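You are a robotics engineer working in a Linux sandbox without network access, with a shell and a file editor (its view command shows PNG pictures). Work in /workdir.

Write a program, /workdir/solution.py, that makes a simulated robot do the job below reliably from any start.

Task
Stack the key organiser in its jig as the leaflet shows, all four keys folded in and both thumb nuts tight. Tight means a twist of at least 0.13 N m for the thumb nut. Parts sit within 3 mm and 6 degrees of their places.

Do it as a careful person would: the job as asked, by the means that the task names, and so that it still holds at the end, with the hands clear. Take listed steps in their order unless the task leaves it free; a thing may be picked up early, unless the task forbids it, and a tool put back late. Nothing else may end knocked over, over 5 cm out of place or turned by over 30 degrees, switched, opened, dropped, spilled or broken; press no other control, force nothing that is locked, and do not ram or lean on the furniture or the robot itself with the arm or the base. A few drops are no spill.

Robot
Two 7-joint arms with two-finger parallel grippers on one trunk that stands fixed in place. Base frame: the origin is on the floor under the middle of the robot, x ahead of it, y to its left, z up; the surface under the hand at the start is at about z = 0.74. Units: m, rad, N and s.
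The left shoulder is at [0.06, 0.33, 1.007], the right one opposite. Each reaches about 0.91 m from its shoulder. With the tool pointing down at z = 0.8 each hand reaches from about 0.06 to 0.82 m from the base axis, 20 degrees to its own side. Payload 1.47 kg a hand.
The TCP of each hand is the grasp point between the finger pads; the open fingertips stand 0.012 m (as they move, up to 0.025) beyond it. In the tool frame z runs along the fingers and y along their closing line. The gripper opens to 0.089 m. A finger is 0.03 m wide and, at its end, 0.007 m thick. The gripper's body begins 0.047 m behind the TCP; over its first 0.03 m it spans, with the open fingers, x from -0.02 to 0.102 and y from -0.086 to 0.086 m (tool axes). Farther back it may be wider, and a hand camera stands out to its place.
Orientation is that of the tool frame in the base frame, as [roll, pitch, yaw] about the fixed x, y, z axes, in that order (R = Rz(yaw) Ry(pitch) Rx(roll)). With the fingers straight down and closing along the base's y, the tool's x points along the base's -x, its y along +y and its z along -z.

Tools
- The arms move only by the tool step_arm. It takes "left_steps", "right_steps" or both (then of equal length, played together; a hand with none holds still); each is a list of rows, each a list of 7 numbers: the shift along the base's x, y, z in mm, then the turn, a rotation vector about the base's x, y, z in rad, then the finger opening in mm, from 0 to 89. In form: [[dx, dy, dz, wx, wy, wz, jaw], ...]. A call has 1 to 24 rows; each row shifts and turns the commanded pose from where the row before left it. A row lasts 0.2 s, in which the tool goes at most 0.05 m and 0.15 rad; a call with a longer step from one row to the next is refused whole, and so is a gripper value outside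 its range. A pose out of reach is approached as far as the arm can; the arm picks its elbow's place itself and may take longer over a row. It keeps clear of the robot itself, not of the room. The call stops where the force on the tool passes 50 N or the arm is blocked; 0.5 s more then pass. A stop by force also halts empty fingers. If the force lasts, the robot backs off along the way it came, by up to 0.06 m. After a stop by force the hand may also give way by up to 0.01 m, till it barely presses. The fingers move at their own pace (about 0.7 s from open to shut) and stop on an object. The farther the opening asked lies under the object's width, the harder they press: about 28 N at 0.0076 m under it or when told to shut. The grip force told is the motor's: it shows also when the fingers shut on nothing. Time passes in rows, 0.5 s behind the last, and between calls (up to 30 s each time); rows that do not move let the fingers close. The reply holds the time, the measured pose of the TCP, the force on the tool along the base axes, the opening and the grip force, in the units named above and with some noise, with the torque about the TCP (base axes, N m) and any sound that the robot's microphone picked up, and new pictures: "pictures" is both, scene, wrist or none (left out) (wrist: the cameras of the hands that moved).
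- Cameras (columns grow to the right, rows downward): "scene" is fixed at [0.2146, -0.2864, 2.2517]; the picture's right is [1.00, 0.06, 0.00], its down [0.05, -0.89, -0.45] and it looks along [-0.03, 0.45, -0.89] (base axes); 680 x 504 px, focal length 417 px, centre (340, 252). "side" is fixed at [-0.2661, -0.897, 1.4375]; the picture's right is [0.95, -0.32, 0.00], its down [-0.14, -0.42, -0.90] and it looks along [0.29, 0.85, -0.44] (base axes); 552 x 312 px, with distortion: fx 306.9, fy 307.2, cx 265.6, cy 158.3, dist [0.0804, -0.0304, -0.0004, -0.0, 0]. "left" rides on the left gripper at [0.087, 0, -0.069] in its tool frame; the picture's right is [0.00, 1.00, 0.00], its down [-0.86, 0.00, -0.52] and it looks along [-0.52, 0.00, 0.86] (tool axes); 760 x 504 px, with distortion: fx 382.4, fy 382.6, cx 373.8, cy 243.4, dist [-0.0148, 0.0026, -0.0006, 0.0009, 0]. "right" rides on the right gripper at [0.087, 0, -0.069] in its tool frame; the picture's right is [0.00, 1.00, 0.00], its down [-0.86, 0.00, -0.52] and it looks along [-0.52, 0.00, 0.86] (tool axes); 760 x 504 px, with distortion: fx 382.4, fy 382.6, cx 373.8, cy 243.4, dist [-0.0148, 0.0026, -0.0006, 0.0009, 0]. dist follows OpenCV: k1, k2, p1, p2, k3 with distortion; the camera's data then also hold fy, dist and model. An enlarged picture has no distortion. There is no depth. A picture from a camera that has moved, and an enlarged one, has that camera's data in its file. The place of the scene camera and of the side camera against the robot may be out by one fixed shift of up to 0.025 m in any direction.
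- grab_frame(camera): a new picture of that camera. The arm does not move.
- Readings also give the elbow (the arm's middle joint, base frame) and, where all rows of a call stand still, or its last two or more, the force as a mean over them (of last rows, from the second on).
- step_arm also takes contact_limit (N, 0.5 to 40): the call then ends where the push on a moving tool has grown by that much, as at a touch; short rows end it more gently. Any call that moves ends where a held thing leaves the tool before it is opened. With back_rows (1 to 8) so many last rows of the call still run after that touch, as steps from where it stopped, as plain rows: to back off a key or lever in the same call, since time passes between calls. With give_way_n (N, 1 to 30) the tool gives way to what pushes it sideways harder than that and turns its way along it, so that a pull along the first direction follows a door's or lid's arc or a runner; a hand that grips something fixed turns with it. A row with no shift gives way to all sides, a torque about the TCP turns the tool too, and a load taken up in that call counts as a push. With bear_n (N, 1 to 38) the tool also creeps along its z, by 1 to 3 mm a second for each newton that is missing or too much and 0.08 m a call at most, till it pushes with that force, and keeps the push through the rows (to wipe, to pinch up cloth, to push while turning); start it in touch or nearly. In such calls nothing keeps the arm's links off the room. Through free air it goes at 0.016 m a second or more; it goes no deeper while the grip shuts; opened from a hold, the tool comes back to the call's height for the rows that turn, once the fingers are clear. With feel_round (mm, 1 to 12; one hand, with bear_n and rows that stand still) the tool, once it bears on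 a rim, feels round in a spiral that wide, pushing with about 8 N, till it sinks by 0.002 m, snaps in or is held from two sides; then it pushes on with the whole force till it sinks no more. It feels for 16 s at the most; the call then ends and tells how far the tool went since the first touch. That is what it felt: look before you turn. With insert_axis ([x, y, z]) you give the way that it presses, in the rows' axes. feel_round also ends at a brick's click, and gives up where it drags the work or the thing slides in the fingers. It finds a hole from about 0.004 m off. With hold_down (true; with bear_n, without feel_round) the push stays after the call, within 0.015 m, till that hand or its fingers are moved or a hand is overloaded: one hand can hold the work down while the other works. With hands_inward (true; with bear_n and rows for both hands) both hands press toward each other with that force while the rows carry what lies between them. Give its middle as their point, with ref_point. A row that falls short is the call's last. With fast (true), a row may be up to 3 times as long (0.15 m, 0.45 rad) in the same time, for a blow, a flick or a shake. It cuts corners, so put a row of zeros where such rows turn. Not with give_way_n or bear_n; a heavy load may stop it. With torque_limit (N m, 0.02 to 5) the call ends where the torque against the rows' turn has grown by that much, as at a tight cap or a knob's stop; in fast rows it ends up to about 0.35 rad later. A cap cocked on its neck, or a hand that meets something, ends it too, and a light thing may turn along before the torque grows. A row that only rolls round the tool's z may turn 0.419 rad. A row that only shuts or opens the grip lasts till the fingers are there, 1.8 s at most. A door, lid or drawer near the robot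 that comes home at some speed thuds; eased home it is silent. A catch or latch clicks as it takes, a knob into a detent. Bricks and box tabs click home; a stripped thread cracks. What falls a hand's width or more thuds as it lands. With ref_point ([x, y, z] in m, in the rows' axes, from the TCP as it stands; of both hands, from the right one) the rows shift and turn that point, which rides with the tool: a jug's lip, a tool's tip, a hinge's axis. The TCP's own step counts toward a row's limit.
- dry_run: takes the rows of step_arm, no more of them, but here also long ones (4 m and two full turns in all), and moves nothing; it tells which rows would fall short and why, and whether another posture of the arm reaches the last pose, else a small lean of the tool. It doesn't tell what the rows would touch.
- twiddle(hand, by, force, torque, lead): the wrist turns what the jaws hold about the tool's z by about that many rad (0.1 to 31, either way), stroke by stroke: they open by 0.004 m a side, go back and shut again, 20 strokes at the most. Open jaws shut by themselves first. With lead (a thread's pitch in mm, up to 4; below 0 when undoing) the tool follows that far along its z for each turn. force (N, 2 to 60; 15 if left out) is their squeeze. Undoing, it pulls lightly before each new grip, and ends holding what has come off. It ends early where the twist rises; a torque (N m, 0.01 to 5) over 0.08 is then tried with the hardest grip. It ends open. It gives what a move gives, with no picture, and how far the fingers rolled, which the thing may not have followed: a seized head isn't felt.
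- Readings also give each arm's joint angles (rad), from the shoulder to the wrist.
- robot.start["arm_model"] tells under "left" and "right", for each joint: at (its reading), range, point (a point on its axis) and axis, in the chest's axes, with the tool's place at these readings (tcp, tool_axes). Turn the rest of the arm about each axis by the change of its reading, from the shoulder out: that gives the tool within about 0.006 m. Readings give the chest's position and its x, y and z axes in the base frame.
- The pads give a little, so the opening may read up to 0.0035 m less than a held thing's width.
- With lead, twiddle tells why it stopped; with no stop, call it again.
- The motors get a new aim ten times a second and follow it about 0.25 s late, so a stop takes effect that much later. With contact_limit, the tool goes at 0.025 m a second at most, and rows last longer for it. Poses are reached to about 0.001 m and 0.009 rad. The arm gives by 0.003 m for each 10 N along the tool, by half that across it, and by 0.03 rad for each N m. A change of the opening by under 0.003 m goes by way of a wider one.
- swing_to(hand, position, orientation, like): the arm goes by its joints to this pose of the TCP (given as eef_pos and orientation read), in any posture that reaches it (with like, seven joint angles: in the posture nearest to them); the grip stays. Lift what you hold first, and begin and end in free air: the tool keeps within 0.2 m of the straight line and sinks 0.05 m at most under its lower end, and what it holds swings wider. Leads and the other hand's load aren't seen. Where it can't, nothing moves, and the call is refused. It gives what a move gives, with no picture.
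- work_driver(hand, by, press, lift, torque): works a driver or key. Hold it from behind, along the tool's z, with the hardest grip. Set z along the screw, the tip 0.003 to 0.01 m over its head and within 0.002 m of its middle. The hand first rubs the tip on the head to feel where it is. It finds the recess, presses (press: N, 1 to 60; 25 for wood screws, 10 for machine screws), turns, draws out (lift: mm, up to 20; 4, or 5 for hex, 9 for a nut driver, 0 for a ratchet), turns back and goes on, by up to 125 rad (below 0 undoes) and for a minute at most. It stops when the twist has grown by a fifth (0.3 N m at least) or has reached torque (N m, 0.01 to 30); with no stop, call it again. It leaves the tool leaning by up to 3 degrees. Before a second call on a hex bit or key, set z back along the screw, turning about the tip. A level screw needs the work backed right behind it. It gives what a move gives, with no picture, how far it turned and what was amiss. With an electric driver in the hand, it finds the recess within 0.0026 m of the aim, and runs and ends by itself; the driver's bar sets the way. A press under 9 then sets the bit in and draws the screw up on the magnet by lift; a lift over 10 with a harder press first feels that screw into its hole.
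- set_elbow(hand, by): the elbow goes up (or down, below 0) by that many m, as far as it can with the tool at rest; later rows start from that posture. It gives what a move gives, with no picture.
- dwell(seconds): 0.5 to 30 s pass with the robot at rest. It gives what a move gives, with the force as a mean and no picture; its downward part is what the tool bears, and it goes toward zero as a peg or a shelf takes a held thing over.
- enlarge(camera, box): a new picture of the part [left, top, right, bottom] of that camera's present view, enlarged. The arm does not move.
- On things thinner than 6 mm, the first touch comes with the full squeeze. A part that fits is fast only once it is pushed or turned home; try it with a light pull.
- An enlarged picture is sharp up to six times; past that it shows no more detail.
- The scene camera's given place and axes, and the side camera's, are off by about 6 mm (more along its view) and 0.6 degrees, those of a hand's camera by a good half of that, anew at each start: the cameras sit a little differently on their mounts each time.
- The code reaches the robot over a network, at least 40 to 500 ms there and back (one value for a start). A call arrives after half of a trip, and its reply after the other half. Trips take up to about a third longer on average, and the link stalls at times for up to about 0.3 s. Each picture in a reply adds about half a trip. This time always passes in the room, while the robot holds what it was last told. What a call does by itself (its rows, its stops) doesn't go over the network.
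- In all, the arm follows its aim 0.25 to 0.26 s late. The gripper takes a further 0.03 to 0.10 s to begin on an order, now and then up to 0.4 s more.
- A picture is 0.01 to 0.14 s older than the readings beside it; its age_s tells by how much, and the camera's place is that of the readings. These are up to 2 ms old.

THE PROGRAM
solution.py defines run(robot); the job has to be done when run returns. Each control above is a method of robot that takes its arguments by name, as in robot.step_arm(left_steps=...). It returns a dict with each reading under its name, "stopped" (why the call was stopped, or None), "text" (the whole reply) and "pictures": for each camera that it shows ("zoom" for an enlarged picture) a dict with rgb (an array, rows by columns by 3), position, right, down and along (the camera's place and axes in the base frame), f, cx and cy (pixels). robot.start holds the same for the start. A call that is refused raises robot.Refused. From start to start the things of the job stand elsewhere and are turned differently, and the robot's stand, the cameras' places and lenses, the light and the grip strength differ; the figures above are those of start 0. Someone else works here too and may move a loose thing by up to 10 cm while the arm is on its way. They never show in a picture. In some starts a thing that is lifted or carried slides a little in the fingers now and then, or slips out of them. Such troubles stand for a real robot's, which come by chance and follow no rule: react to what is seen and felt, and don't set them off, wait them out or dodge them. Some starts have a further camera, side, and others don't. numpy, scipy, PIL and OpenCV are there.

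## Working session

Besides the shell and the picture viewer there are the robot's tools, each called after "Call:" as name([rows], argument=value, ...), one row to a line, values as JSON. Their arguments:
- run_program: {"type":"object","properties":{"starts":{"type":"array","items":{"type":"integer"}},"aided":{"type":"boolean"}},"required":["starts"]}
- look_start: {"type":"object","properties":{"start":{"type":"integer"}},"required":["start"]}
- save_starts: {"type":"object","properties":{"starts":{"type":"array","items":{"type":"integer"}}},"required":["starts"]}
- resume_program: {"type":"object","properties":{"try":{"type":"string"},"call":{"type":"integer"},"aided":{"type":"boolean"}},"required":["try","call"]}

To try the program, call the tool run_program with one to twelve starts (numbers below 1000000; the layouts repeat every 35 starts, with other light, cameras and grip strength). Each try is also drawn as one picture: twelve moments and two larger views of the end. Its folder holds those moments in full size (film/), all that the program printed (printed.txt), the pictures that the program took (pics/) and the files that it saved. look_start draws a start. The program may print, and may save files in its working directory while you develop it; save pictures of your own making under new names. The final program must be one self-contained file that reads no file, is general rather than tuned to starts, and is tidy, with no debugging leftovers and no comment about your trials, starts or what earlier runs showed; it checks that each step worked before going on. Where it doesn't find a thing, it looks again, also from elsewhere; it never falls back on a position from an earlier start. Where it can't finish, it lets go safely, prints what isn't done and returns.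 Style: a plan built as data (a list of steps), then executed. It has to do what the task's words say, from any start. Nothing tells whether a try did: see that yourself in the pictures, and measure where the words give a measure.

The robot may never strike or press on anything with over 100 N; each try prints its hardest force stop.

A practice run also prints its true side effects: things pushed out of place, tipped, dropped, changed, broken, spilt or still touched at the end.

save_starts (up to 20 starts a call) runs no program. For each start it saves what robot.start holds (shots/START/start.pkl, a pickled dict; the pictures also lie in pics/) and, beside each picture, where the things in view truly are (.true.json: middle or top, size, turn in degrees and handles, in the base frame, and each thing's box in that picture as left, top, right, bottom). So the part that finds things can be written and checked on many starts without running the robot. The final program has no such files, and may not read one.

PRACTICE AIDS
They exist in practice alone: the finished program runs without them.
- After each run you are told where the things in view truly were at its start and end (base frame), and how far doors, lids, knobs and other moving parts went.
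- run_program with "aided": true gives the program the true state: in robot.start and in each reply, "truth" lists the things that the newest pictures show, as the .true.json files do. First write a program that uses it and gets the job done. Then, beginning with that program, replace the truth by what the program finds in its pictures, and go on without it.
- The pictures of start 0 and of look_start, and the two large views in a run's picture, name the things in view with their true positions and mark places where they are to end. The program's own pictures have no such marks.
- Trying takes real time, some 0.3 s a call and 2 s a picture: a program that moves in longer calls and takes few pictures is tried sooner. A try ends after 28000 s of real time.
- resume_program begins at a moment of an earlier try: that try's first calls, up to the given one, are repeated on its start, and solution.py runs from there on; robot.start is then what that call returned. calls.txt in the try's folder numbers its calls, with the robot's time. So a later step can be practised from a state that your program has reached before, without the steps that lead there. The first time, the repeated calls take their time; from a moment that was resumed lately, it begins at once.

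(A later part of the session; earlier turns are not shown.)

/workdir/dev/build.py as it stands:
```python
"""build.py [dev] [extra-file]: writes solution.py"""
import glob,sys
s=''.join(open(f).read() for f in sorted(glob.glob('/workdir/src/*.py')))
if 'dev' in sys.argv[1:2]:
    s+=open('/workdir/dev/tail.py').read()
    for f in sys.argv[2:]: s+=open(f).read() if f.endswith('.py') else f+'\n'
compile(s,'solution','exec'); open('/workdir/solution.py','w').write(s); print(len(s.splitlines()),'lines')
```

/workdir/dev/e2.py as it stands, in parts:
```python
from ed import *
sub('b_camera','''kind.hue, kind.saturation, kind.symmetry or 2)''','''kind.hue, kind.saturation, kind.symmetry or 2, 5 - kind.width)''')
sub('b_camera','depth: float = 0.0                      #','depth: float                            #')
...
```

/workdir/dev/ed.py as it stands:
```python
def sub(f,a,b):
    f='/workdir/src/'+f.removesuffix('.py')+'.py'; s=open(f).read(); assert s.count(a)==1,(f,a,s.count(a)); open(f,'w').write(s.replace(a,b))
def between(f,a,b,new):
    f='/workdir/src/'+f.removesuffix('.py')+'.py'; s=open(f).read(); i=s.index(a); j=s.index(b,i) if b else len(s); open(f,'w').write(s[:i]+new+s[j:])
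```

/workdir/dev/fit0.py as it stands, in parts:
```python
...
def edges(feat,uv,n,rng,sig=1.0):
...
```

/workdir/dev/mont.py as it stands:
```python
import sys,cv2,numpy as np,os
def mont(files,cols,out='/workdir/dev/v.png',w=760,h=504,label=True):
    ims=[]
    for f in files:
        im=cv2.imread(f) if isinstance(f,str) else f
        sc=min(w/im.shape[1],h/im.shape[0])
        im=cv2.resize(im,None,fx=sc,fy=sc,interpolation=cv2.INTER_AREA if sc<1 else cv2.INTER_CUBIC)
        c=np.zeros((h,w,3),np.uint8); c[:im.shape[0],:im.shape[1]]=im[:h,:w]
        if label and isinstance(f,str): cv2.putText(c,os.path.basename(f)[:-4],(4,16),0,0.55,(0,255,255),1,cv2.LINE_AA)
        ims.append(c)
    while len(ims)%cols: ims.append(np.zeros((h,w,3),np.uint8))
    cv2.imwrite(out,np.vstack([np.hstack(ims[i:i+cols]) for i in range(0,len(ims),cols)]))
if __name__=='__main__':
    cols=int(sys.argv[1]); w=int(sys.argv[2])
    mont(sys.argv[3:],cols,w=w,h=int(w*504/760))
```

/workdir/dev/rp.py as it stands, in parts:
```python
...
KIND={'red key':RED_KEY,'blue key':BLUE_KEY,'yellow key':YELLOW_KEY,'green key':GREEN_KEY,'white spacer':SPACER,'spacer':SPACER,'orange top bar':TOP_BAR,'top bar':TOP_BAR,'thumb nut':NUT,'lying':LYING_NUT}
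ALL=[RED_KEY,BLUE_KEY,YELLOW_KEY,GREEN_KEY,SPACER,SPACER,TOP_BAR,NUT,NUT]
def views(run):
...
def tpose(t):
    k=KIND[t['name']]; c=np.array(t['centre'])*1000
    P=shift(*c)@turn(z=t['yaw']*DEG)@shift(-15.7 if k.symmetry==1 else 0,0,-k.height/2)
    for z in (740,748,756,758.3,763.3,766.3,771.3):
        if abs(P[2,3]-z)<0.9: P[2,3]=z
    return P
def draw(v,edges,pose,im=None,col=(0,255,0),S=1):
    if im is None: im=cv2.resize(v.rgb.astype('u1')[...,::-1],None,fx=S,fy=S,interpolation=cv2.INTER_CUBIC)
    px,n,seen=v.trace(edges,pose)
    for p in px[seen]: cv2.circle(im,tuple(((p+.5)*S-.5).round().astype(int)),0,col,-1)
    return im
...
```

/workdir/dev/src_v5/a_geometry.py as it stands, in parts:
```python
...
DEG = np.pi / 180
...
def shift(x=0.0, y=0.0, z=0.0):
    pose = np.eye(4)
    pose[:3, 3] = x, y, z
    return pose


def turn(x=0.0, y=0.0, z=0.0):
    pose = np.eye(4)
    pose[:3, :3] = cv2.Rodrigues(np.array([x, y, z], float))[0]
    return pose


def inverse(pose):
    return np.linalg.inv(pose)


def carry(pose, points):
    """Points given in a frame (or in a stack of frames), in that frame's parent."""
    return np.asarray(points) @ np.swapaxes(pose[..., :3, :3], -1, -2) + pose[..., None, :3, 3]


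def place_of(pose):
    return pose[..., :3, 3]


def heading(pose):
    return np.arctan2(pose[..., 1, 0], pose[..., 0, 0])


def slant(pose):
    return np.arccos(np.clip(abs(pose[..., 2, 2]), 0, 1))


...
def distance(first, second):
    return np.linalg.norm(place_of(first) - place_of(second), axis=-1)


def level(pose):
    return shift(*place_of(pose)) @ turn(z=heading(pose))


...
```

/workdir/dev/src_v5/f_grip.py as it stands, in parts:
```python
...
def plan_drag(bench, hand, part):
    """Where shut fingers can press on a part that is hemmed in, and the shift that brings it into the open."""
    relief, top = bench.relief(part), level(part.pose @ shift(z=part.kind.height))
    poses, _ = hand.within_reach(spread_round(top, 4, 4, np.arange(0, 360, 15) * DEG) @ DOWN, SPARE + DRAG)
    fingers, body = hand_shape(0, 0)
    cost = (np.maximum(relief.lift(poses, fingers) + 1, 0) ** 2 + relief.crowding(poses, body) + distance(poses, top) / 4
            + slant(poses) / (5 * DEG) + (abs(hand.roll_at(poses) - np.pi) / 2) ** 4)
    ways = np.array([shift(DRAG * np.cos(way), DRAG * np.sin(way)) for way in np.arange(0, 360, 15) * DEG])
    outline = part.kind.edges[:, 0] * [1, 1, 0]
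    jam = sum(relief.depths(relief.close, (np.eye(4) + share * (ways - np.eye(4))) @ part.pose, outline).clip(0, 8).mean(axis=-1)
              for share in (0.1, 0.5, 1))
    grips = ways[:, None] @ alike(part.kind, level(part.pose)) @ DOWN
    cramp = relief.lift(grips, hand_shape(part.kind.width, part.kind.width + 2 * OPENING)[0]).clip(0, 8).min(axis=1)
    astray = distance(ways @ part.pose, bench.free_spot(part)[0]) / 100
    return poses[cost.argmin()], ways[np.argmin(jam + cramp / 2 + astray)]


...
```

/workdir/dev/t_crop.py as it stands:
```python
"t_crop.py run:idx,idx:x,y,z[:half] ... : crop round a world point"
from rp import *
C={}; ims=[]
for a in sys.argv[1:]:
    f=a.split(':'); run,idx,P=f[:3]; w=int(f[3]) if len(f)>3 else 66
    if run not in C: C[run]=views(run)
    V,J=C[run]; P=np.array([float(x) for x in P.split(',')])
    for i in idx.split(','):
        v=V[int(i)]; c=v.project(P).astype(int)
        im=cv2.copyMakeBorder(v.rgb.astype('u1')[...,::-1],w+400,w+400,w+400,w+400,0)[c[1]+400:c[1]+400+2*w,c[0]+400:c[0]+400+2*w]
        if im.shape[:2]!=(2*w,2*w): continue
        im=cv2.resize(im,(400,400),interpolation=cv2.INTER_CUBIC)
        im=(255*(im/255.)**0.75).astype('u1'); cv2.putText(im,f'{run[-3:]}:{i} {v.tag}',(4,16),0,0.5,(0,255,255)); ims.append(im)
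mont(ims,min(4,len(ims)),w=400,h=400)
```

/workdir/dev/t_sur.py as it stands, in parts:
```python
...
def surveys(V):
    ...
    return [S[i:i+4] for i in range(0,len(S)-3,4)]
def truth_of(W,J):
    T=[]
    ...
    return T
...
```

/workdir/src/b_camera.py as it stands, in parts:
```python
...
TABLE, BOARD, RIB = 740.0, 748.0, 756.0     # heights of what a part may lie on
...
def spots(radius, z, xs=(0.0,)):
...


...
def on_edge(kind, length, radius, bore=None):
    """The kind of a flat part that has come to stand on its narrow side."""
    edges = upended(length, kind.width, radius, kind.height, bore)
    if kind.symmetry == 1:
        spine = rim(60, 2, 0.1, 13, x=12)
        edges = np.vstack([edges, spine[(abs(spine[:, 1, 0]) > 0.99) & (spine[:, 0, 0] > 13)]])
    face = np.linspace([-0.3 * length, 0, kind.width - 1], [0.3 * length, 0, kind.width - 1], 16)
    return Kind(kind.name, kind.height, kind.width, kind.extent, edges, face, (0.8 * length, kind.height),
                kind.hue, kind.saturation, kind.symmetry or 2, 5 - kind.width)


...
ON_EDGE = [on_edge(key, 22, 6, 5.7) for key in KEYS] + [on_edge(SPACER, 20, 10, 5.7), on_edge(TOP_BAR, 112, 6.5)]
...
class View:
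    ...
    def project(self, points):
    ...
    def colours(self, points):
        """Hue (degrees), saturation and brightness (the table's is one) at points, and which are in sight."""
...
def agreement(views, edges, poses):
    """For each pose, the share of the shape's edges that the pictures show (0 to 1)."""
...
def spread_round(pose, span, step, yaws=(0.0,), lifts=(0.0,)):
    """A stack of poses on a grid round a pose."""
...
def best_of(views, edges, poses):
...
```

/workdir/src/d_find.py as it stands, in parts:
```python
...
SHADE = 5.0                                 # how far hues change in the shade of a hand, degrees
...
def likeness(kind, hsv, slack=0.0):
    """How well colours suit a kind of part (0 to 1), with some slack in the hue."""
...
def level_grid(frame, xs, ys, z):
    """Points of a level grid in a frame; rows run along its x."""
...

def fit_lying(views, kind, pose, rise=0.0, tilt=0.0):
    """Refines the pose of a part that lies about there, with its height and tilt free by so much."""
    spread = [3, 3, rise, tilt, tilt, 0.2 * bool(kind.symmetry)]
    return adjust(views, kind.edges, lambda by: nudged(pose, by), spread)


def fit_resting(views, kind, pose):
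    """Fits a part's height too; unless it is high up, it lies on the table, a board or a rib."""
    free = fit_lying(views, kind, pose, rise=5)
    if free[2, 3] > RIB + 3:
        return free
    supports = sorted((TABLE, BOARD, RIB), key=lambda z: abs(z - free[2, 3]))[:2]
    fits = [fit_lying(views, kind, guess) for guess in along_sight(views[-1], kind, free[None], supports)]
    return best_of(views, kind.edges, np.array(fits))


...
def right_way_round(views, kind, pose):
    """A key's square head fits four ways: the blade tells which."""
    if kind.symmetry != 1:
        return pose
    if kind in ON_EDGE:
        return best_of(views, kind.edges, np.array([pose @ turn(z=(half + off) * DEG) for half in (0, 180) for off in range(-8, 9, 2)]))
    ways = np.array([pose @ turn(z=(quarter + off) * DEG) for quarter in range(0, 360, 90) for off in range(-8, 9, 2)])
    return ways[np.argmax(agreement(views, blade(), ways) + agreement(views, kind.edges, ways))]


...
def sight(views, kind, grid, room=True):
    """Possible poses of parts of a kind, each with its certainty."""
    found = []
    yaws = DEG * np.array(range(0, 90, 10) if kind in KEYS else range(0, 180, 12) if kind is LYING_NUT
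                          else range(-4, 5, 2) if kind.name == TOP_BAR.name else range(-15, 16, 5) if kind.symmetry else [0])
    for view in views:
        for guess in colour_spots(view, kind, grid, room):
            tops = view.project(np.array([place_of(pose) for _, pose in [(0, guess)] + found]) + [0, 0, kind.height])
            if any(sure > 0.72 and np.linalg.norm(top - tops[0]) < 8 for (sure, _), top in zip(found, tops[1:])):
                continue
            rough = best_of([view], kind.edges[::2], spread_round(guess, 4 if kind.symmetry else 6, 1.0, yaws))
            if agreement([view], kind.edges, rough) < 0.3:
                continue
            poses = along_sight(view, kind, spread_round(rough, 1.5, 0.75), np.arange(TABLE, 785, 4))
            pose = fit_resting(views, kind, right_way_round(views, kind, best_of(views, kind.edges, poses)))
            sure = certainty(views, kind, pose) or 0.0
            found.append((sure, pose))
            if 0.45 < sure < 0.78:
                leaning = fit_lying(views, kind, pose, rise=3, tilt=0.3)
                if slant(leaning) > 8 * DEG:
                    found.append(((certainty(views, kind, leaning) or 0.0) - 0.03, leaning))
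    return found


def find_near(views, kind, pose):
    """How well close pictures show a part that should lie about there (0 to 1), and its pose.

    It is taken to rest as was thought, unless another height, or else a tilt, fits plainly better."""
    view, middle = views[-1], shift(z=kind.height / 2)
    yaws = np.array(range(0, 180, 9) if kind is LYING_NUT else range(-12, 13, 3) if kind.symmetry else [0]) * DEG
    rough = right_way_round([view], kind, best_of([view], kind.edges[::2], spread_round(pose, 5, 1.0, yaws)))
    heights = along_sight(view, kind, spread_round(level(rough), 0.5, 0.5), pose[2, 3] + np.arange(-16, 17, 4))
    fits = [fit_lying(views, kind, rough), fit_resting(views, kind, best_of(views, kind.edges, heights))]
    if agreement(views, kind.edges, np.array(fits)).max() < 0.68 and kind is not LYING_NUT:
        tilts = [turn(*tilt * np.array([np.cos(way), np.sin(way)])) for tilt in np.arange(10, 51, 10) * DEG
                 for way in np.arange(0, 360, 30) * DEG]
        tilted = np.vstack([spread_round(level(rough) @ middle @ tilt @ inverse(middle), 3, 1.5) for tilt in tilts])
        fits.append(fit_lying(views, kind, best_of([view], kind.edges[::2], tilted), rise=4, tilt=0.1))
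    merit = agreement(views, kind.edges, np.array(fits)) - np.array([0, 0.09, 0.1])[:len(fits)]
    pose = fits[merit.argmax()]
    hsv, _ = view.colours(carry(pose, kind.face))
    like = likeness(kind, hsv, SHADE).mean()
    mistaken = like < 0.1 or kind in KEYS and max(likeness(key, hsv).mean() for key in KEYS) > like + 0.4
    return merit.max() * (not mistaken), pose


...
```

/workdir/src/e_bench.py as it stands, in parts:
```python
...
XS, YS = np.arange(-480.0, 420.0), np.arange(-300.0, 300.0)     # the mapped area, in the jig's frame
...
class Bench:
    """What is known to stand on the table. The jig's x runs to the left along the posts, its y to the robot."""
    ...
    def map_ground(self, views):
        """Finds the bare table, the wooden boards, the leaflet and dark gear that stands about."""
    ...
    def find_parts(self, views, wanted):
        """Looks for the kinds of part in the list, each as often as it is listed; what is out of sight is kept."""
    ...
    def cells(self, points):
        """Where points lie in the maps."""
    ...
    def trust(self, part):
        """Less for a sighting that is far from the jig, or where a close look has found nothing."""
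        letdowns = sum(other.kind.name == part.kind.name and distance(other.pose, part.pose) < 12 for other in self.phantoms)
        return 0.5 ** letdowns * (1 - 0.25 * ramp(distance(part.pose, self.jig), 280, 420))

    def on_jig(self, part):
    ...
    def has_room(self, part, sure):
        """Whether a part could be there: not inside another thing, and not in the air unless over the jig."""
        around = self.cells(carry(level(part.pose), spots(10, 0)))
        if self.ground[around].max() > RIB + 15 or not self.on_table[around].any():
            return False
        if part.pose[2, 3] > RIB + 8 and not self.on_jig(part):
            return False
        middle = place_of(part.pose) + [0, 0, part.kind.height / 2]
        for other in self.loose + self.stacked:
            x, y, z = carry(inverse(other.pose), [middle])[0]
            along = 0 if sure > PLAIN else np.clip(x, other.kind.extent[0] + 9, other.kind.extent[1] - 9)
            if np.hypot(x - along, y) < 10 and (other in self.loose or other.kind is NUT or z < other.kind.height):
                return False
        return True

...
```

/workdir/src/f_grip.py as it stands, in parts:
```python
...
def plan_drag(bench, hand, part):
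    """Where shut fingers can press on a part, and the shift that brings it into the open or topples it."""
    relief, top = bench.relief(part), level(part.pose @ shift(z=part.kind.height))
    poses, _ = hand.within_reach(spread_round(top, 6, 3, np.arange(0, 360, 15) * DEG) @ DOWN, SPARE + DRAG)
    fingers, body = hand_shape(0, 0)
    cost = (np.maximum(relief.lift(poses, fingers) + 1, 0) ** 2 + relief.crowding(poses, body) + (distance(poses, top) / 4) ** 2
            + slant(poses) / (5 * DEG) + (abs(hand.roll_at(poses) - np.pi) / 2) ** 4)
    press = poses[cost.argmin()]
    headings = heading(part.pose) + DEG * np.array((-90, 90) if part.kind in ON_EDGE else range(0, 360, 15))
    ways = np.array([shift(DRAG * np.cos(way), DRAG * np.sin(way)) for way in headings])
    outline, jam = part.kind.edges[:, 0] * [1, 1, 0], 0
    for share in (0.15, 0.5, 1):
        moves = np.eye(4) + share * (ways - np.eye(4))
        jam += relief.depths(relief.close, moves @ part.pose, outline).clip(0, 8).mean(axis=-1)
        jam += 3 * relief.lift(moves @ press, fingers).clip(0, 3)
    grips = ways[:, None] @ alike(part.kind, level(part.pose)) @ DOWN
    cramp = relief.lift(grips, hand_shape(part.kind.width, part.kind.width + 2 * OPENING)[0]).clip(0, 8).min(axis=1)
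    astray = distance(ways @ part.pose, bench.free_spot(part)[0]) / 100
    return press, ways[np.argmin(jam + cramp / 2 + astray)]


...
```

Call:
resume_program(try="028_start147", call=90, aided=true)

```text
start 147: the program ran to its end; ended at 834 s after 161 calls; force stops 0; side effects: none; picture: runs/031_start147/film.png
truly, at the start (base frame, m): red key middle [0.601, 0.138, 0.758], turned -72.0 degrees; blue key middle [0.688, 0.167, 0.758], turned -72.0 degrees; yellow key middle [0.557, 0.124, 0.758], turned -72.0 degrees; green key middle [0.644, 0.153, 0.758], turned -72.0 degrees; white spacer middle [0.686, -0.198, 0.757], turned -91.0 degrees; white spacer middle [0.685, -0.258, 0.757], turned -91.0 degrees; orange top bar middle [0.741, -0.229, 0.758], turned -91.0 degrees; thumb nut middle [0.537, -0.07, 0.745], turned 31.0 degrees; thumb nut middle [0.706, -0.132, 0.745], turned 49.0 degrees; ribbed beech board middle [0.622, 0.145, 0.748], turned -72.0 degrees; bottom bar middle [0.68, -0.035, 0.768], turned -90.0 degrees; ribbed beech board middle [0.675, -0.228, 0.748], turned -91.0 degrees; camera middle [0.605, -0.455, 0.781], turned -90.0 degrees
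truly, at the end (base frame, m): red key middle [0.684, -0.006, 0.768], turned -93.0 degrees; blue key middle [0.688, 0.167, 0.758], turned -72.0 degrees; yellow key middle [0.557, 0.124, 0.758], turned -72.0 degrees; green key middle [0.644, 0.153, 0.758], turned -72.0 degrees; white spacer middle [0.686, -0.198, 0.757], turned -91.0 degrees; white spacer middle [0.685, -0.258, 0.757], turned -91.0 degrees; orange top bar middle [0.741, -0.229, 0.758], turned -91.0 degrees; thumb nut middle [0.537, -0.07, 0.745], turned 31.0 degrees; thumb nut middle [0.706, -0.132, 0.745], turned 49.0 degrees; camera middle [0.605, -0.455, 0.781], turned -90.0 degrees; recorder middle [0.625, -0.765, 0.767], turned -90.0 degrees; blue plug middle [0.72, -0.552, 0.746], turned 0.0 degrees; white plug middle [0.755, -0.527, 0.746], turned 0.0 degrees; yellow plug middle [0.79, -0.507, 0.746], turned 0.0 degrees; microphone middle [0.77, -0.385, 0.82], turned -90.0 degrees; red plug middle [0.825, -0.495, 0.746], turned 0.0 degrees
  266 YAW red94
  298 find_parts [680.  -35.1 740. ] h90 s0 | thu[537 -70 740] spa[ 686 -198  756] spa[ 685 -258  756] yel[552 139 756] blu[683 182 756] red[684   6 761] gre[639 168 756] top[ 742 -229  756] thu[ 706 -131  740]
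  341 approach c74.5 [684.6   8.8 760.9] h-94 s0
  353 home_in [-0.3  0.7]
  397 find_parts [680.  -35.1 740. ] h90 s0 | spa[ 686 -198  756] spa[ 685 -258  756] thu[537 -70 740] blu[683 182 756] yel[552 139 756] gre[639 168 756] red[685   9 761] top[ 742 -229  756] thu[ 706 -131  740]
  397 drag r red key from [684.6   8.8 760.9] h-94 s0
  440 approach c74.6 [685.6  12.4 760.9] h-94 s0
  491 find_parts [680.  -35.1 740. ] h90 s0 | spa[ 685 -258  756] thu[537 -70 740] spa[ 686 -199  756] blu[683 182 756] top[ 741 -229  756] gre[639 168 756] yel[552 139 756] red[684   6 756] thu[ 706 -132  740]
  491 drag r red key from [685.6  12.4 760.9] h-94 s0
  532 approach c119.5 [684.7   7.  756. ] h-94 s0
  576 unwind r twist 0.29 err 0.5
  582 find_parts [680.  -35.1 740. ] h90 s0 | thu[537 -70 740] spa[ 686 -199  756] spa[ 685 -258  756] yel[552 139 756] red[685   7 756] blu[683 182 756] top[ 741 -229  756] gre[639 168 756] thu[ 706 -132  740]
  582 drag r red key from [684.7   7.  756. ] h-94 s0
While trying to put the red key on the left post: the red key is not where it was seen.
  637 unwind l twist 0.45 err 0.2
  650 unwind r twist 0.41 err 0.2
  656 find_parts [680.  -35.1 740. ] h90 s0 | spa[ 686 -198  756] spa[ 685 -258  756] thu[537 -70 740] blu[683 182 756] yel[552 139 756] top[ 741 -229  756] gre[639 168 756] thu[ 706 -132  740] red[685   7 756]
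While trying to put the red key on the left post: the red key is not where it was seen.
  724 find_parts [680.  -35.1 740. ] h90 s0 | spa[ 685 -258  756] spa[ 686 -198  756] thu[537 -70 740] blu[683 182 756] top[ 741 -229  756] gre[639 168 756] yel[552 139 756] thu[ 706 -132  740] red[ 826 -492  748]
While trying to put the red key on the left post: no red key is seen where a hand can take it.
  782 unwind r twist 0.30 err 0.2
  788 find_parts [680.  -35.1 740. ] h90 s0 | thu[537 -70 740] spa[ 686 -198  756] spa[ 685 -258  756] yel[552 139 756] top[ 741 -229  756] blu[683 182 756] thu[ 706 -132  740] gre[639 168 756] red[681   4 784]
While trying to put the red key on the left post: the red key is not where it was seen.
FAILED put the red key on the left post
```

Call:
resume_program(try="028_start151", call=99, aided=true)

```text
start 151: the program ran to its end; ended at 535 s after 106 calls; force stops 0; side effects: none; picture: runs/032_start151/film.png
truly, at the start (base frame, m): red key middle [0.645, 0.156, 0.758], turned -84.0 degrees; blue key middle [0.737, 0.165, 0.758], turned -84.0 degrees; yellow key middle [0.599, 0.152, 0.758], turned -84.0 degrees; green key middle [0.691, 0.161, 0.758], turned -84.0 degrees; white spacer middle [0.608, -0.171, 0.757], turned -84.0 degrees; white spacer middle [0.615, -0.23, 0.757], turned -84.0 degrees; orange top bar middle [0.667, -0.194, 0.758], turned -84.0 degrees; thumb nut middle [0.565, -0.344, 0.745], turned 48.0 degrees; thumb nut middle [0.569, -0.073, 0.745], turned -108.0 degrees; ribbed beech board middle [0.602, -0.202, 0.748], turned -84.0 degrees; ribbed beech board middle [0.668, 0.158, 0.748], turned -84.0 degrees; bottom bar middle [0.68, -0.035, 0.768], turned -90.0 degrees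; camera middle [0.605, -0.455, 0.781], turned -90.0 degrees
truly, at the end (base frame, m): red key middle [0.68, -0.006, 0.761], turned -90.0 degrees; blue key middle [0.68, -0.065, 0.761], turned 90.0 degrees; yellow key middle [0.599, 0.152, 0.758], turned -84.0 degrees; green key middle [0.691, 0.161, 0.758], turned -84.0 degrees; white spacer middle [0.679, -0.08, 0.765], turned 151.0 degrees; white spacer middle [0.68, 0.009, 0.765], turned -87.0 degrees; orange top bar middle [0.667, -0.194, 0.758], turned -84.0 degrees; thumb nut middle [0.565, -0.344, 0.745], turned 48.0 degrees; thumb nut middle [0.618, 0.002, 0.745], turned -131.0 degrees; camera middle [0.605, -0.455, 0.781], turned -90.0 degrees; recorder middle [0.625, -0.765, 0.767], turned -90.0 degrees; blue plug middle [0.72, -0.552, 0.746], turned 0.0 degrees; white plug middle [0.755, -0.527, 0.746], turned 0.0 degrees; yellow plug middle [0.79, -0.507, 0.746], turned 0.0 degrees; microphone middle [0.77, -0.385, 0.82], turned -90.0 degrees; red plug middle [0.825, -0.495, 0.746], turned 0.0 degrees
  265 find_parts [680.  -35.1 740. ] h90 s0 | thu[569 -72 740] spa[ 614 -230  756] yel[597 168 756] top[ 667 -194  756] thu[ 565 -344  740] gre[689 177 756] spa[508 -33 740]
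  310 pick r spacer c0.4 direct slant2 held[-0.   0.  -2.2] gap19.9 roll97 tw0.3
  WATCH picked gap 19.9 hand [ 614.4 -229.   769.7] h93 s2 white spacer [ 615. -230.  773.] t0 y-83.0 orange top bar [ 667. -194.  758.] t0 y-84.0
  318 see_held [ 0.4  0.  -2.1] h180 s2
  322 insert True [-0.3  0.1  3.2] F[0.0, 0.3, 1.3]
  WATCH before let go gap 19.9 hand [680.    9.8 764.3] h90 s2 red key [680.  -6. 761.] t0 y-89.0 white spacer [680.   9. 768.] t0 y-87.0
  WATCH after let go gap 28.7 hand [680.3   9.6 796.2] h90 s2 red key [680.  -6. 761.] t0 y-89.0 white spacer [680.   9. 765.] t0 y-87.0
  327 on_post [0. 0. 0.] h-0 s0
  335 approach c6.6 [508.7 -33.1 740. ] h171 s0
  364 unwind l twist 0.54 err 0.2
  378 find_parts [680.  -35.1 740. ] h90 s0 | spa[509 -25 740] thu[617   2 740] yel[597 168 756] top[ 667 -194  756] gre[689 177 756] thu[ 565 -344  740]
  378 drag r spacer from [508.7 -33.1 740. ] h171 s0
  425 pick r spacer c0.0 direct slant0 held[-0.4  0.   0.8] gap19.3 roll184 tw0.3
  WATCH picked gap 19.3 hand [509.9 -25.  755.2] h30 s0 white spacer [509. -26. 756.] t180 y13.0
While trying to put a spacer on the right post: stopped in row 5 (right hand): the held thing left the tool; the commanded pose is now the measured one.
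  WATCH before let go gap 0.0 hand [526.7 -31.1 764.6] h29 s0 white spacer [538. -39. 741.] t180 y161.0
  WATCH after let go gap 27.0 hand [526.9 -31.1 796.7] h29 s0 white spacer [538. -39. 741.] t180 y161.0
  459 find_parts [680.  -35.1 740. ] h90 s0 | thu[617   2 740] spa[537 -38 740] top[ 667 -194  756] yel[597 168 756] gre[689 177 756] thu[ 565 -345  740]
  swung red key 0.2 agree 0.64
  swung blue key -0.7 agree 0.77
  513 pick r spacer c0.0 direct slant0 held[0.4 0.  0.7] gap19.8 roll181 tw0.4
  WATCH picked gap 19.8 hand [537.9 -38.6 754.9] h30 s0 white spacer [538. -39. 756.] t180 y161.0
  518 see_held [0.7 0.  0.8] h180 s0
  524 insert True [0.3 0.1 0. ] F[0.0, -0.1, -0.1]
  WATCH before let go gap 19.8 hand [679.2 -80.  764.2] h20 s0 blue key [680. -65. 761.] t0 y90.0 white spacer [679. -80. 765.] t180 y151.0
  WATCH after let go gap 28.7 hand [679.2 -79.9 796. ] h20 s0 blue key [680. -65. 761.] t0 y90.0 white spacer [679. -80. 765.] t180 y151.0
  529 on_post [0.4 0.  0. ] h-0 s0
```

```bash
cd /workdir/dev; head -8 ../runs/030_start147/printed.txt | cut -c1-200; python3 - <<'EOF'
from rp import *
for r in ('030_start147','031_start147'):
    V,J=views(r); print(r,[(i,v.tag[:5],int(v.l['t'])) for i,v in enumerate(V) if v.tag!='look_from'])
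EOF
python3 t_crop.py 030_start147:4,5,6,7:680,3,775:80 031_start147:4,5,10,11,16,17,22,23:684,3,772:80
```

```text
  196 unwind l twist 0.66 err 0.3
  207 find_parts [680.  -35.1 740. ] h90 s0 | thu[537 -70 740] spa[ 686 -198  756] spa[ 685 -258  756] yel[551 139 756] top[ 742 -229  756] blu[683 182 756] thu[ 706 -131  740] gre[639 168 756] red[68
  247 approach c22.2 [680.4   9.6 780.4] h-95 s40
While trying to put the red key on the left post: the red key is not in the fingers.
  WATCH before let go gap 8.9 hand [681.3   8.9 773.4] h85 s4 red key [682.  -8. 775.] t88 y-94.0
  262 YAW red95
  WATCH after let go gap 26.2 hand [680.4   8.5 805.2] h85 s4 red key [684.  -8. 768.] t90 y-95.0
  285 unwind l twist 0.57 err 0.5
030_start147 [(4, 'appro', 242), (5, 'appro', 246), (6, '_watc', 258), (7, '_watc', 263), (12, 'appro', 334), (21, 'appro', 475), (26, 'appro', 550), (27, 'appro', 554), (28, '_watc', 557), (29, '_watc', 563), (34, 'appro', 634), (39, 'appro', 707)]
031_start147 [(4, 'appro', 336), (5, 'appro', 341), (10, 'appro', 434), (11, 'appro', 440), (16, 'appro', 528), (17, 'appro', 532), (22, 'appro', 617), (27, 'appro', 692), (36, 'appro', 825), (37, 'appro', 829)]
```

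View /workdir/dev/v.png

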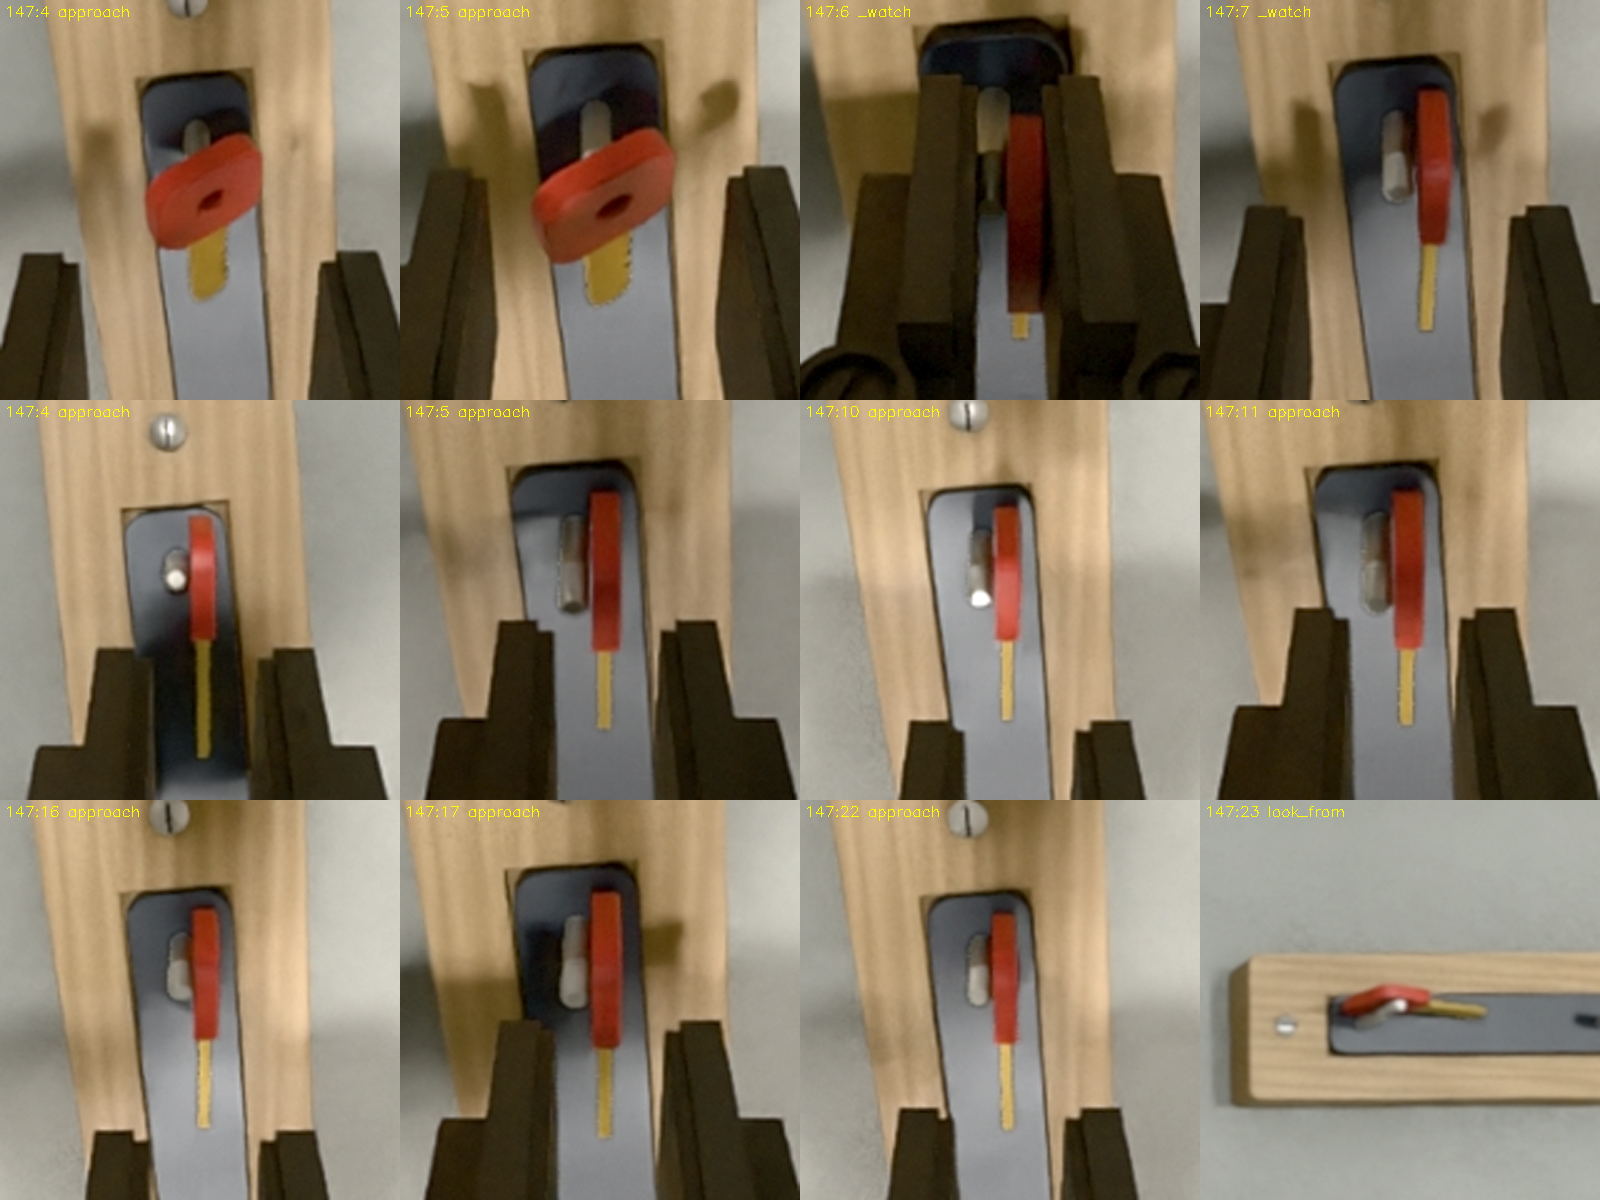

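```bash
cd /workdir/dev; cat > t1.py <<'EOF'
from t_sur import *
k=ON_EDGE[0]; ims=[]
for run,idx in (('030_start147',(12,21,26,34,39)),('031_start147',(4,22,27))):
    V,J=views(run)
    for i in idx:
        v=V[i]; E=v.l['expect']; m,p=find_near([v],k,E); m2,p2=find_near([v],k,shift(684,8,758)@turn(z=-94*DEG))
        print(run,i,'exp',place_of(E),'h%.0f s%.0f'%(heading(E)/DEG,slant(E)/DEG),'-> %.2f'%m,place_of(p),'| from true %.2f'%m2,place_of(p2),'s%.0f'%(slant(p2)/DEG), 'like %.2f'%likeness(k,v.colours(carry(p2,k.face))[0],SHADE).mean())
        im=draw(v,k.edges,E,col=(255,0,0),S=4); im=draw(v,k.edges,p2,im,S=4); c=(v.project(np.array([684,0,770.]))*4).astype(int)
        ims.append(cv2.copyMakeBorder(im,200,200,200,200,0)[c[1]:c[1]+400,c[0]:c[0]+400])
mont(ims,4,w=400,h=400)
EOF
python3 t1.py
```

```text
030_start147 12 exp [685.1   2.3 756. ] h-100 s0 -> 0.00 [690.5   1.  756. ] | from true 0.68 [685.3   5.3 758. ] s0 like 1.00
030_start147 21 exp [680.8 -14.9 786.3] h-82 s0 -> 0.00 [683.6  -9.9 786.3] | from true 0.73 [685.3   5.4 758. ] s0 like 1.00
030_start147 26 exp [689.4  -3.8 740. ] h-84 s0 -> 0.70 [686.4  -2.1 740. ] | from true 0.70 [685.4   6.  758. ] s0 like 1.00
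030_start147 34 exp [685.5  -3.6 784.4] h-82 s0 -> 0.00 [683.4  -0.5 784.4] | from true 0.69 [687.1   4.1 758. ] s0 like 0.74
030_start147 39 exp [687.4  12.4 747.6] h-97 s9 -> 0.00 [691.2   6.7 747.5] | from true 0.66 [687.9   6.8 758. ] s0 like 0.50
031_start147 4 exp [683.7   6.  760.9] h-95 s0 -> 0.69 [684.5   7.7 760.9] | from true 0.68 [684.7  10.6 758. ] s0 like 1.00
031_start147 22 exp [684.7   7.  756. ] h-94 s0 -> 0.00 [690.1   3.9 756. ] | from true 0.68 [684.9   7.5 758. ] s0 like 1.00
031_start147 27 exp [684.7   7.  756. ] h-94 s0 -> 0.00 [689.8   5.  756. ] | from true 0.69 [684.7   7.5 758. ] s0 like 1.00
```

View /workdir/dev/v.png

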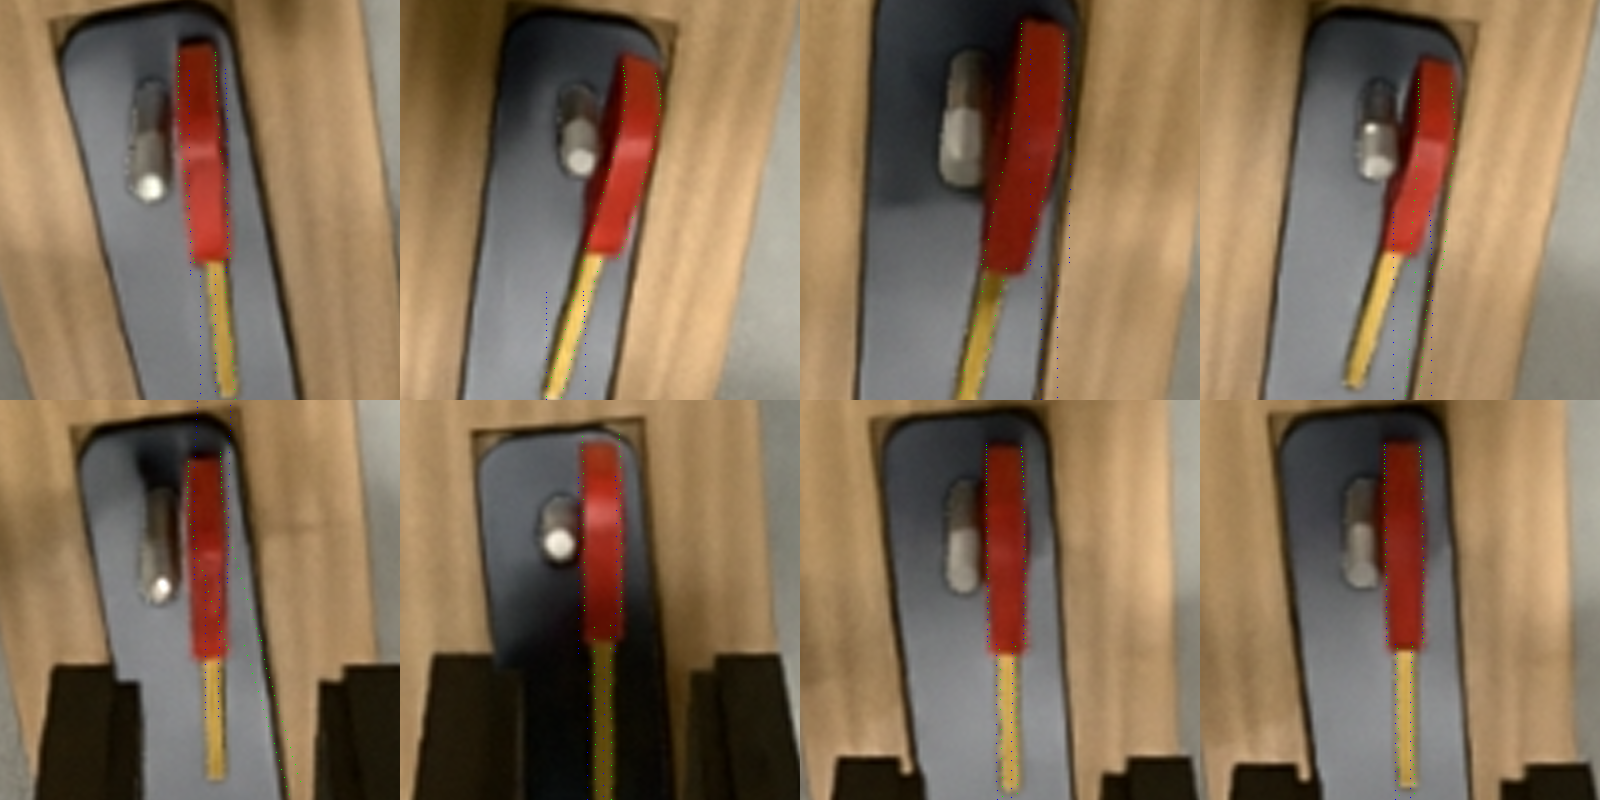

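```bash
cd /workdir/dev; cat > e6.py <<'EOF'
from ed import *
sub('b_camera','''    face = np.linspace([-0.3 * length, 0, kind.width - 1], [0.3 * length, 0, kind.width - 1], 16)
''','''    face = np.array([(x * length, y * kind.height, kind.width - 1) for x in np.linspace(-0.3, 0.3, 8) for y in (-0.3, 0.3)])
''')
sub('d_find','''def fit_lying(''','''def likeliest(views, kind, poses, sparse=1):
    """The pose that fits best. The outline of a part on edge fits any straight edge, so its colour counts too."""
    merit = agreement(views, kind.edges[::sparse], poses)
    if kind in ON_EDGE:
        merit *= 0.1 + np.mean([likeness(kind, view.colours(carry(poses, kind.face))[0], SHADE) for view in views], axis=(0, 2))
    return poses[merit.argmax()]


def fit_lying(''')
sub('d_find','    return best_of(views, kind.edges, np.array(fits))','    return likeliest(views, kind, np.array(fits))')
sub('d_find','''        return best_of(views, kind.edges, np.array([pose @ turn(z=(half + off) * DEG) for half in (0, 180) for off in range(-8, 9, 2)]))
''','''        return likeliest(views, kind, np.array([pose @ turn(z=(half + off) * DEG) for half in (0, 180) for off in range(-8, 9, 2)]))
''')
sub('d_find','rough = best_of([view], kind.edges[::2], spread_round(guess, 4 if kind.symmetry else 6, 1.0, yaws))','rough = likeliest([view], kind, spread_round(guess, 4 if kind.symmetry else 6, 1.0, yaws), 2)')
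sub('d_find','np.arange(TABLE, 785, 4))','np.arange(TABLE, 773 if kind in ON_EDGE else 785, 4))')
sub('d_find','right_way_round(views, kind, best_of(views, kind.edges, poses)))','right_way_round(views, kind, likeliest(views, kind, poses)))')
sub('d_find','best_of([view], kind.edges[::2], spread_round(pose, 5, 1.0, yaws)))','likeliest([view], kind, spread_round(pose, 5, 1.0, yaws), 2))')
sub('d_find','fit_resting(views, kind, best_of(views, kind.edges, heights))]','fit_resting(views, kind, likeliest(views, kind, heights))]')
sub('d_find','best_of([view], kind.edges[::2], tilted)','likeliest([view], kind, tilted, 2)')
sub('f_grip','''    relief, top = bench.relief(part), level(part.pose @ shift(z=part.kind.height))
''','''    by_blade = part.kind in ON_EDGE and part.kind.symmetry == 1             # a key's head may stand close by a post
    relief, top = bench.relief(part), level(part.pose) @ (shift(30, 0, 12) if by_blade else shift(z=part.kind.height))
''')
sub('f_grip','spread_round(top, 6, 3,','spread_round(top, 4, 4,')
sub('f_grip','(distance(poses, top) / 4) ** 2','distance(poses, top) / 4')
EOF
python3 e6.py; (python3 t1.py > /tmp/a.txt & python3 - > /tmp/b.txt <<'EOF'
from t_sur import *
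k=ON_EDGE[0]
for run,ns in (('030_start147',(1,2,3,4,5)),('031_start147',(0,4,5,6)),('028_start159',(2,3))):
    V,J=views(run); SS=surveys(V); grid = level_grid(J, np.arange(XS[0], XS[-1], 1.5), np.arange(-220, 260, 1.5), RIB)
    room=np.linalg.norm(grid[...,:2]-J[:2,3],axis=-1)<200
    for n in ns:
        C=sorted(sight(SS[n],k,grid,room),key=lambda c:-c[0])[:3]; print(run,n,*['%.2f %s h%.0f s%.0f |'%(s,place_of(p).round(),heading(p)/DEG,slant(p)/DEG) for s,p in C])
EOF
wait); cat /tmp/a.txt /tmp/b.txt
```

```text
030_start147 12 exp [685.1   2.3 756. ] h-100 s0 -> 0.68 [685.2   4.6 756. ] | from true 0.68 [685.3   5.3 758. ] s0 like 1.00
030_start147 21 exp [680.8 -14.9 786.3] h-82 s0 -> 0.00 [683.6  -9.9 786.3] | from true 0.73 [685.3   5.4 758. ] s0 like 1.00
030_start147 26 exp [689.4  -3.8 740. ] h-84 s0 -> 0.70 [686.4  -2.1 740. ] | from true 0.70 [685.4   6.  758. ] s0 like 1.00
030_start147 34 exp [685.5  -3.6 784.4] h-82 s0 -> 0.00 [683.4  -0.5 784.4] | from true 0.69 [685.    4.6 758. ] s0 like 1.00
030_start147 39 exp [687.4  12.4 747.6] h-97 s9 -> 0.61 [686.3   9.1 747.7] | from true 0.69 [685.7   8.2 758. ] s0 like 1.00
031_start147 4 exp [683.7   6.  760.9] h-95 s0 -> 0.69 [684.5   7.7 760.9] | from true 0.68 [684.7  10.6 758. ] s0 like 1.00
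031_start147 22 exp [684.7   7.  756. ] h-94 s0 -> 0.68 [684.9   6.5 756. ] | from true 0.68 [684.9   7.5 758. ] s0 like 1.00
031_start147 27 exp [684.7   7.  756. ] h-94 s0 -> 0.70 [684.7   6.5 756. ] | from true 0.69 [684.7   7.5 758. ] s0 like 1.00
030_start147 1 0.71 [685.   3. 756.] h-100 s0 | 0.71 [685.   2. 756.] h-100 s0 | 0.71 [685.   3. 756.] h-100 s0 |
030_start147 2 0.72 [685.   8. 756.] h-95 s0 | 0.71 [685.   6. 756.] h-95 s0 | 0.71 [685.   5. 756.] h-95 s0 |
030_start147 3 0.76 [685.   6. 760.] h-96 s0 | 0.76 [685.   4. 756.] h-97 s0 | 0.74 [687.  14. 748.] h-97 s0 |
030_start147 4 0.71 [686.   5. 756.] h-99 s0 | 0.71 [686.   3. 756.] h-100 s0 | 0.70 [686.   5. 756.] h-99 s0 |
030_start147 5 0.72 [685.   5. 760.] h-95 s0 | 0.72 [685.   5. 756.] h-95 s0 | 0.70 [685.   7. 751.] h-95 s12 |
031_start147 0 0.77 [684.   5. 756.] h-95 s0 | 0.75 [684.   8. 761.] h-94 s0 | 0.69 [685.   2. 748.] h-96 s0 |
031_start147 4 0.69 [685.   4. 756.] h-98 s0 | 0.68 [685.   5. 756.] h-97 s0 | 0.68 [685.   5. 756.] h-97 s0 |
031_start147 5 0.72 [684.   5. 756.] h-94 s0 | 0.71 [684.   6. 756.] h-93 s0 | 0.69 [684.   8. 765.] h-93 s0 |
031_start147 6 0.77 [684.   7. 760.] h-94 s0 | 0.77 [685.   5. 756.] h-94 s0 | 0.71 [684.   9. 761.] h-94 s0 |
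028_start159 2 0.65 [596.  16. 740.] h-88 s0 | 0.65 [596.  16. 740.] h-88 s0 | 0.65 [596.  16. 740.] h-88 s0 |
028_start159 3 0.75 [596.  12. 740.] h-89 s0 | 0.17 [837.  -3. 763.] h60 s0 |
```

```bash
cd /workdir/dev; cat > e7.py <<'EOF'
from ed import *
sub('e_bench','''        around = self.cells(carry(level(part.pose), spots(10, 0)))
        if self.ground[around].max() > RIB + 15 or not self.on_table[around].any():
            return False
        if part.pose[2, 3] > RIB + 8 and not self.on_jig(part):
            return False
''','''        ground = self.ground[self.cells(carry(level(part.pose), spots(10, 0)))].max()
        if ground > RIB + 15 or part.pose[2, 3] > RIB + 8 and not self.on_jig(part):
            return False
''')
sub('e_bench','''"""Less for a sighting that is far from the jig, or where a close look has found nothing."""''','''"""Less for a sighting that is far from the jig or off the table, or where a close look has found nothing."""''')
sub('e_bench','''        return 0.5 ** letdowns * (1''','''        letdowns += not self.on_table[self.cells([place_of(part.pose)])].any()
        return 0.5 ** letdowns * (1''')
EOF
python3 e7.py; cat > t_first.py <<'EOF'
from t_sur import *
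for run in sys.argv[1:]:
    V,J=views(run); W=surveys(V)[0]; T=truth_of(W,J); b=Bench(J); t0=time.time()
    b.map_ground(W); b.find_parts(W,ALL)
    err=[min(distance(p.pose@shift(z=p.kind.height/2),tpose(t)@shift(z=KIND[t['name']].height/2)) for t in T if KIND[t['name']].name==p.kind.name) for p in b.loose]
    print(run,'%.0fs'%(time.time()-t0),'front',YS[b.on_table[0]].max(),'maxy %.0f'%max(place_of(inverse(J)@tpose(t))[1] for t in T),len(b.loose),np.round(err).astype(int),flush=True)
EOF
(python3 t_first.py 024_start136 024_start118 024_start127 022_start111 > /tmp/a.txt & python3 t_first.py 025_start171 022_start96 024_start117 025_start163 > /tmp/b.txt; wait); cat /tmp/a.txt /tmp/b.txt
```

```text
024_start136 28s front 193.0 maxy 124 9 [0 0 0 0 0 1 0 0 1]
024_start118 24s front 193.0 maxy 162 9 [0 0 0 0 1 0 0 1 1]
024_start127 23s front 193.0 maxy 168 9 [0 0 1 0 1 0 0 1 1]
022_start111 27s front 193.0 maxy 130 9 [1 0 0 0 1 0 0 1 3]
025_start171 28s front 193.0 maxy 124 9 [0 1 0 0 0 0 1 1 1]
022_start96 27s front 193.0 maxy 133 9 [0 0 0 1 1 0 0 0 0]
024_start117 27s front 193.0 maxy 147 9 [0 0 0 1 0 0 0 1 1]
025_start163 25s front 193.0 maxy 107 9 [0 0 1 1 0 1 0 0 0]
```

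```bash
cd /workdir; python3 dev/build.py dev; cp -r src dev/src_v6
```

```text
1624 lines
```

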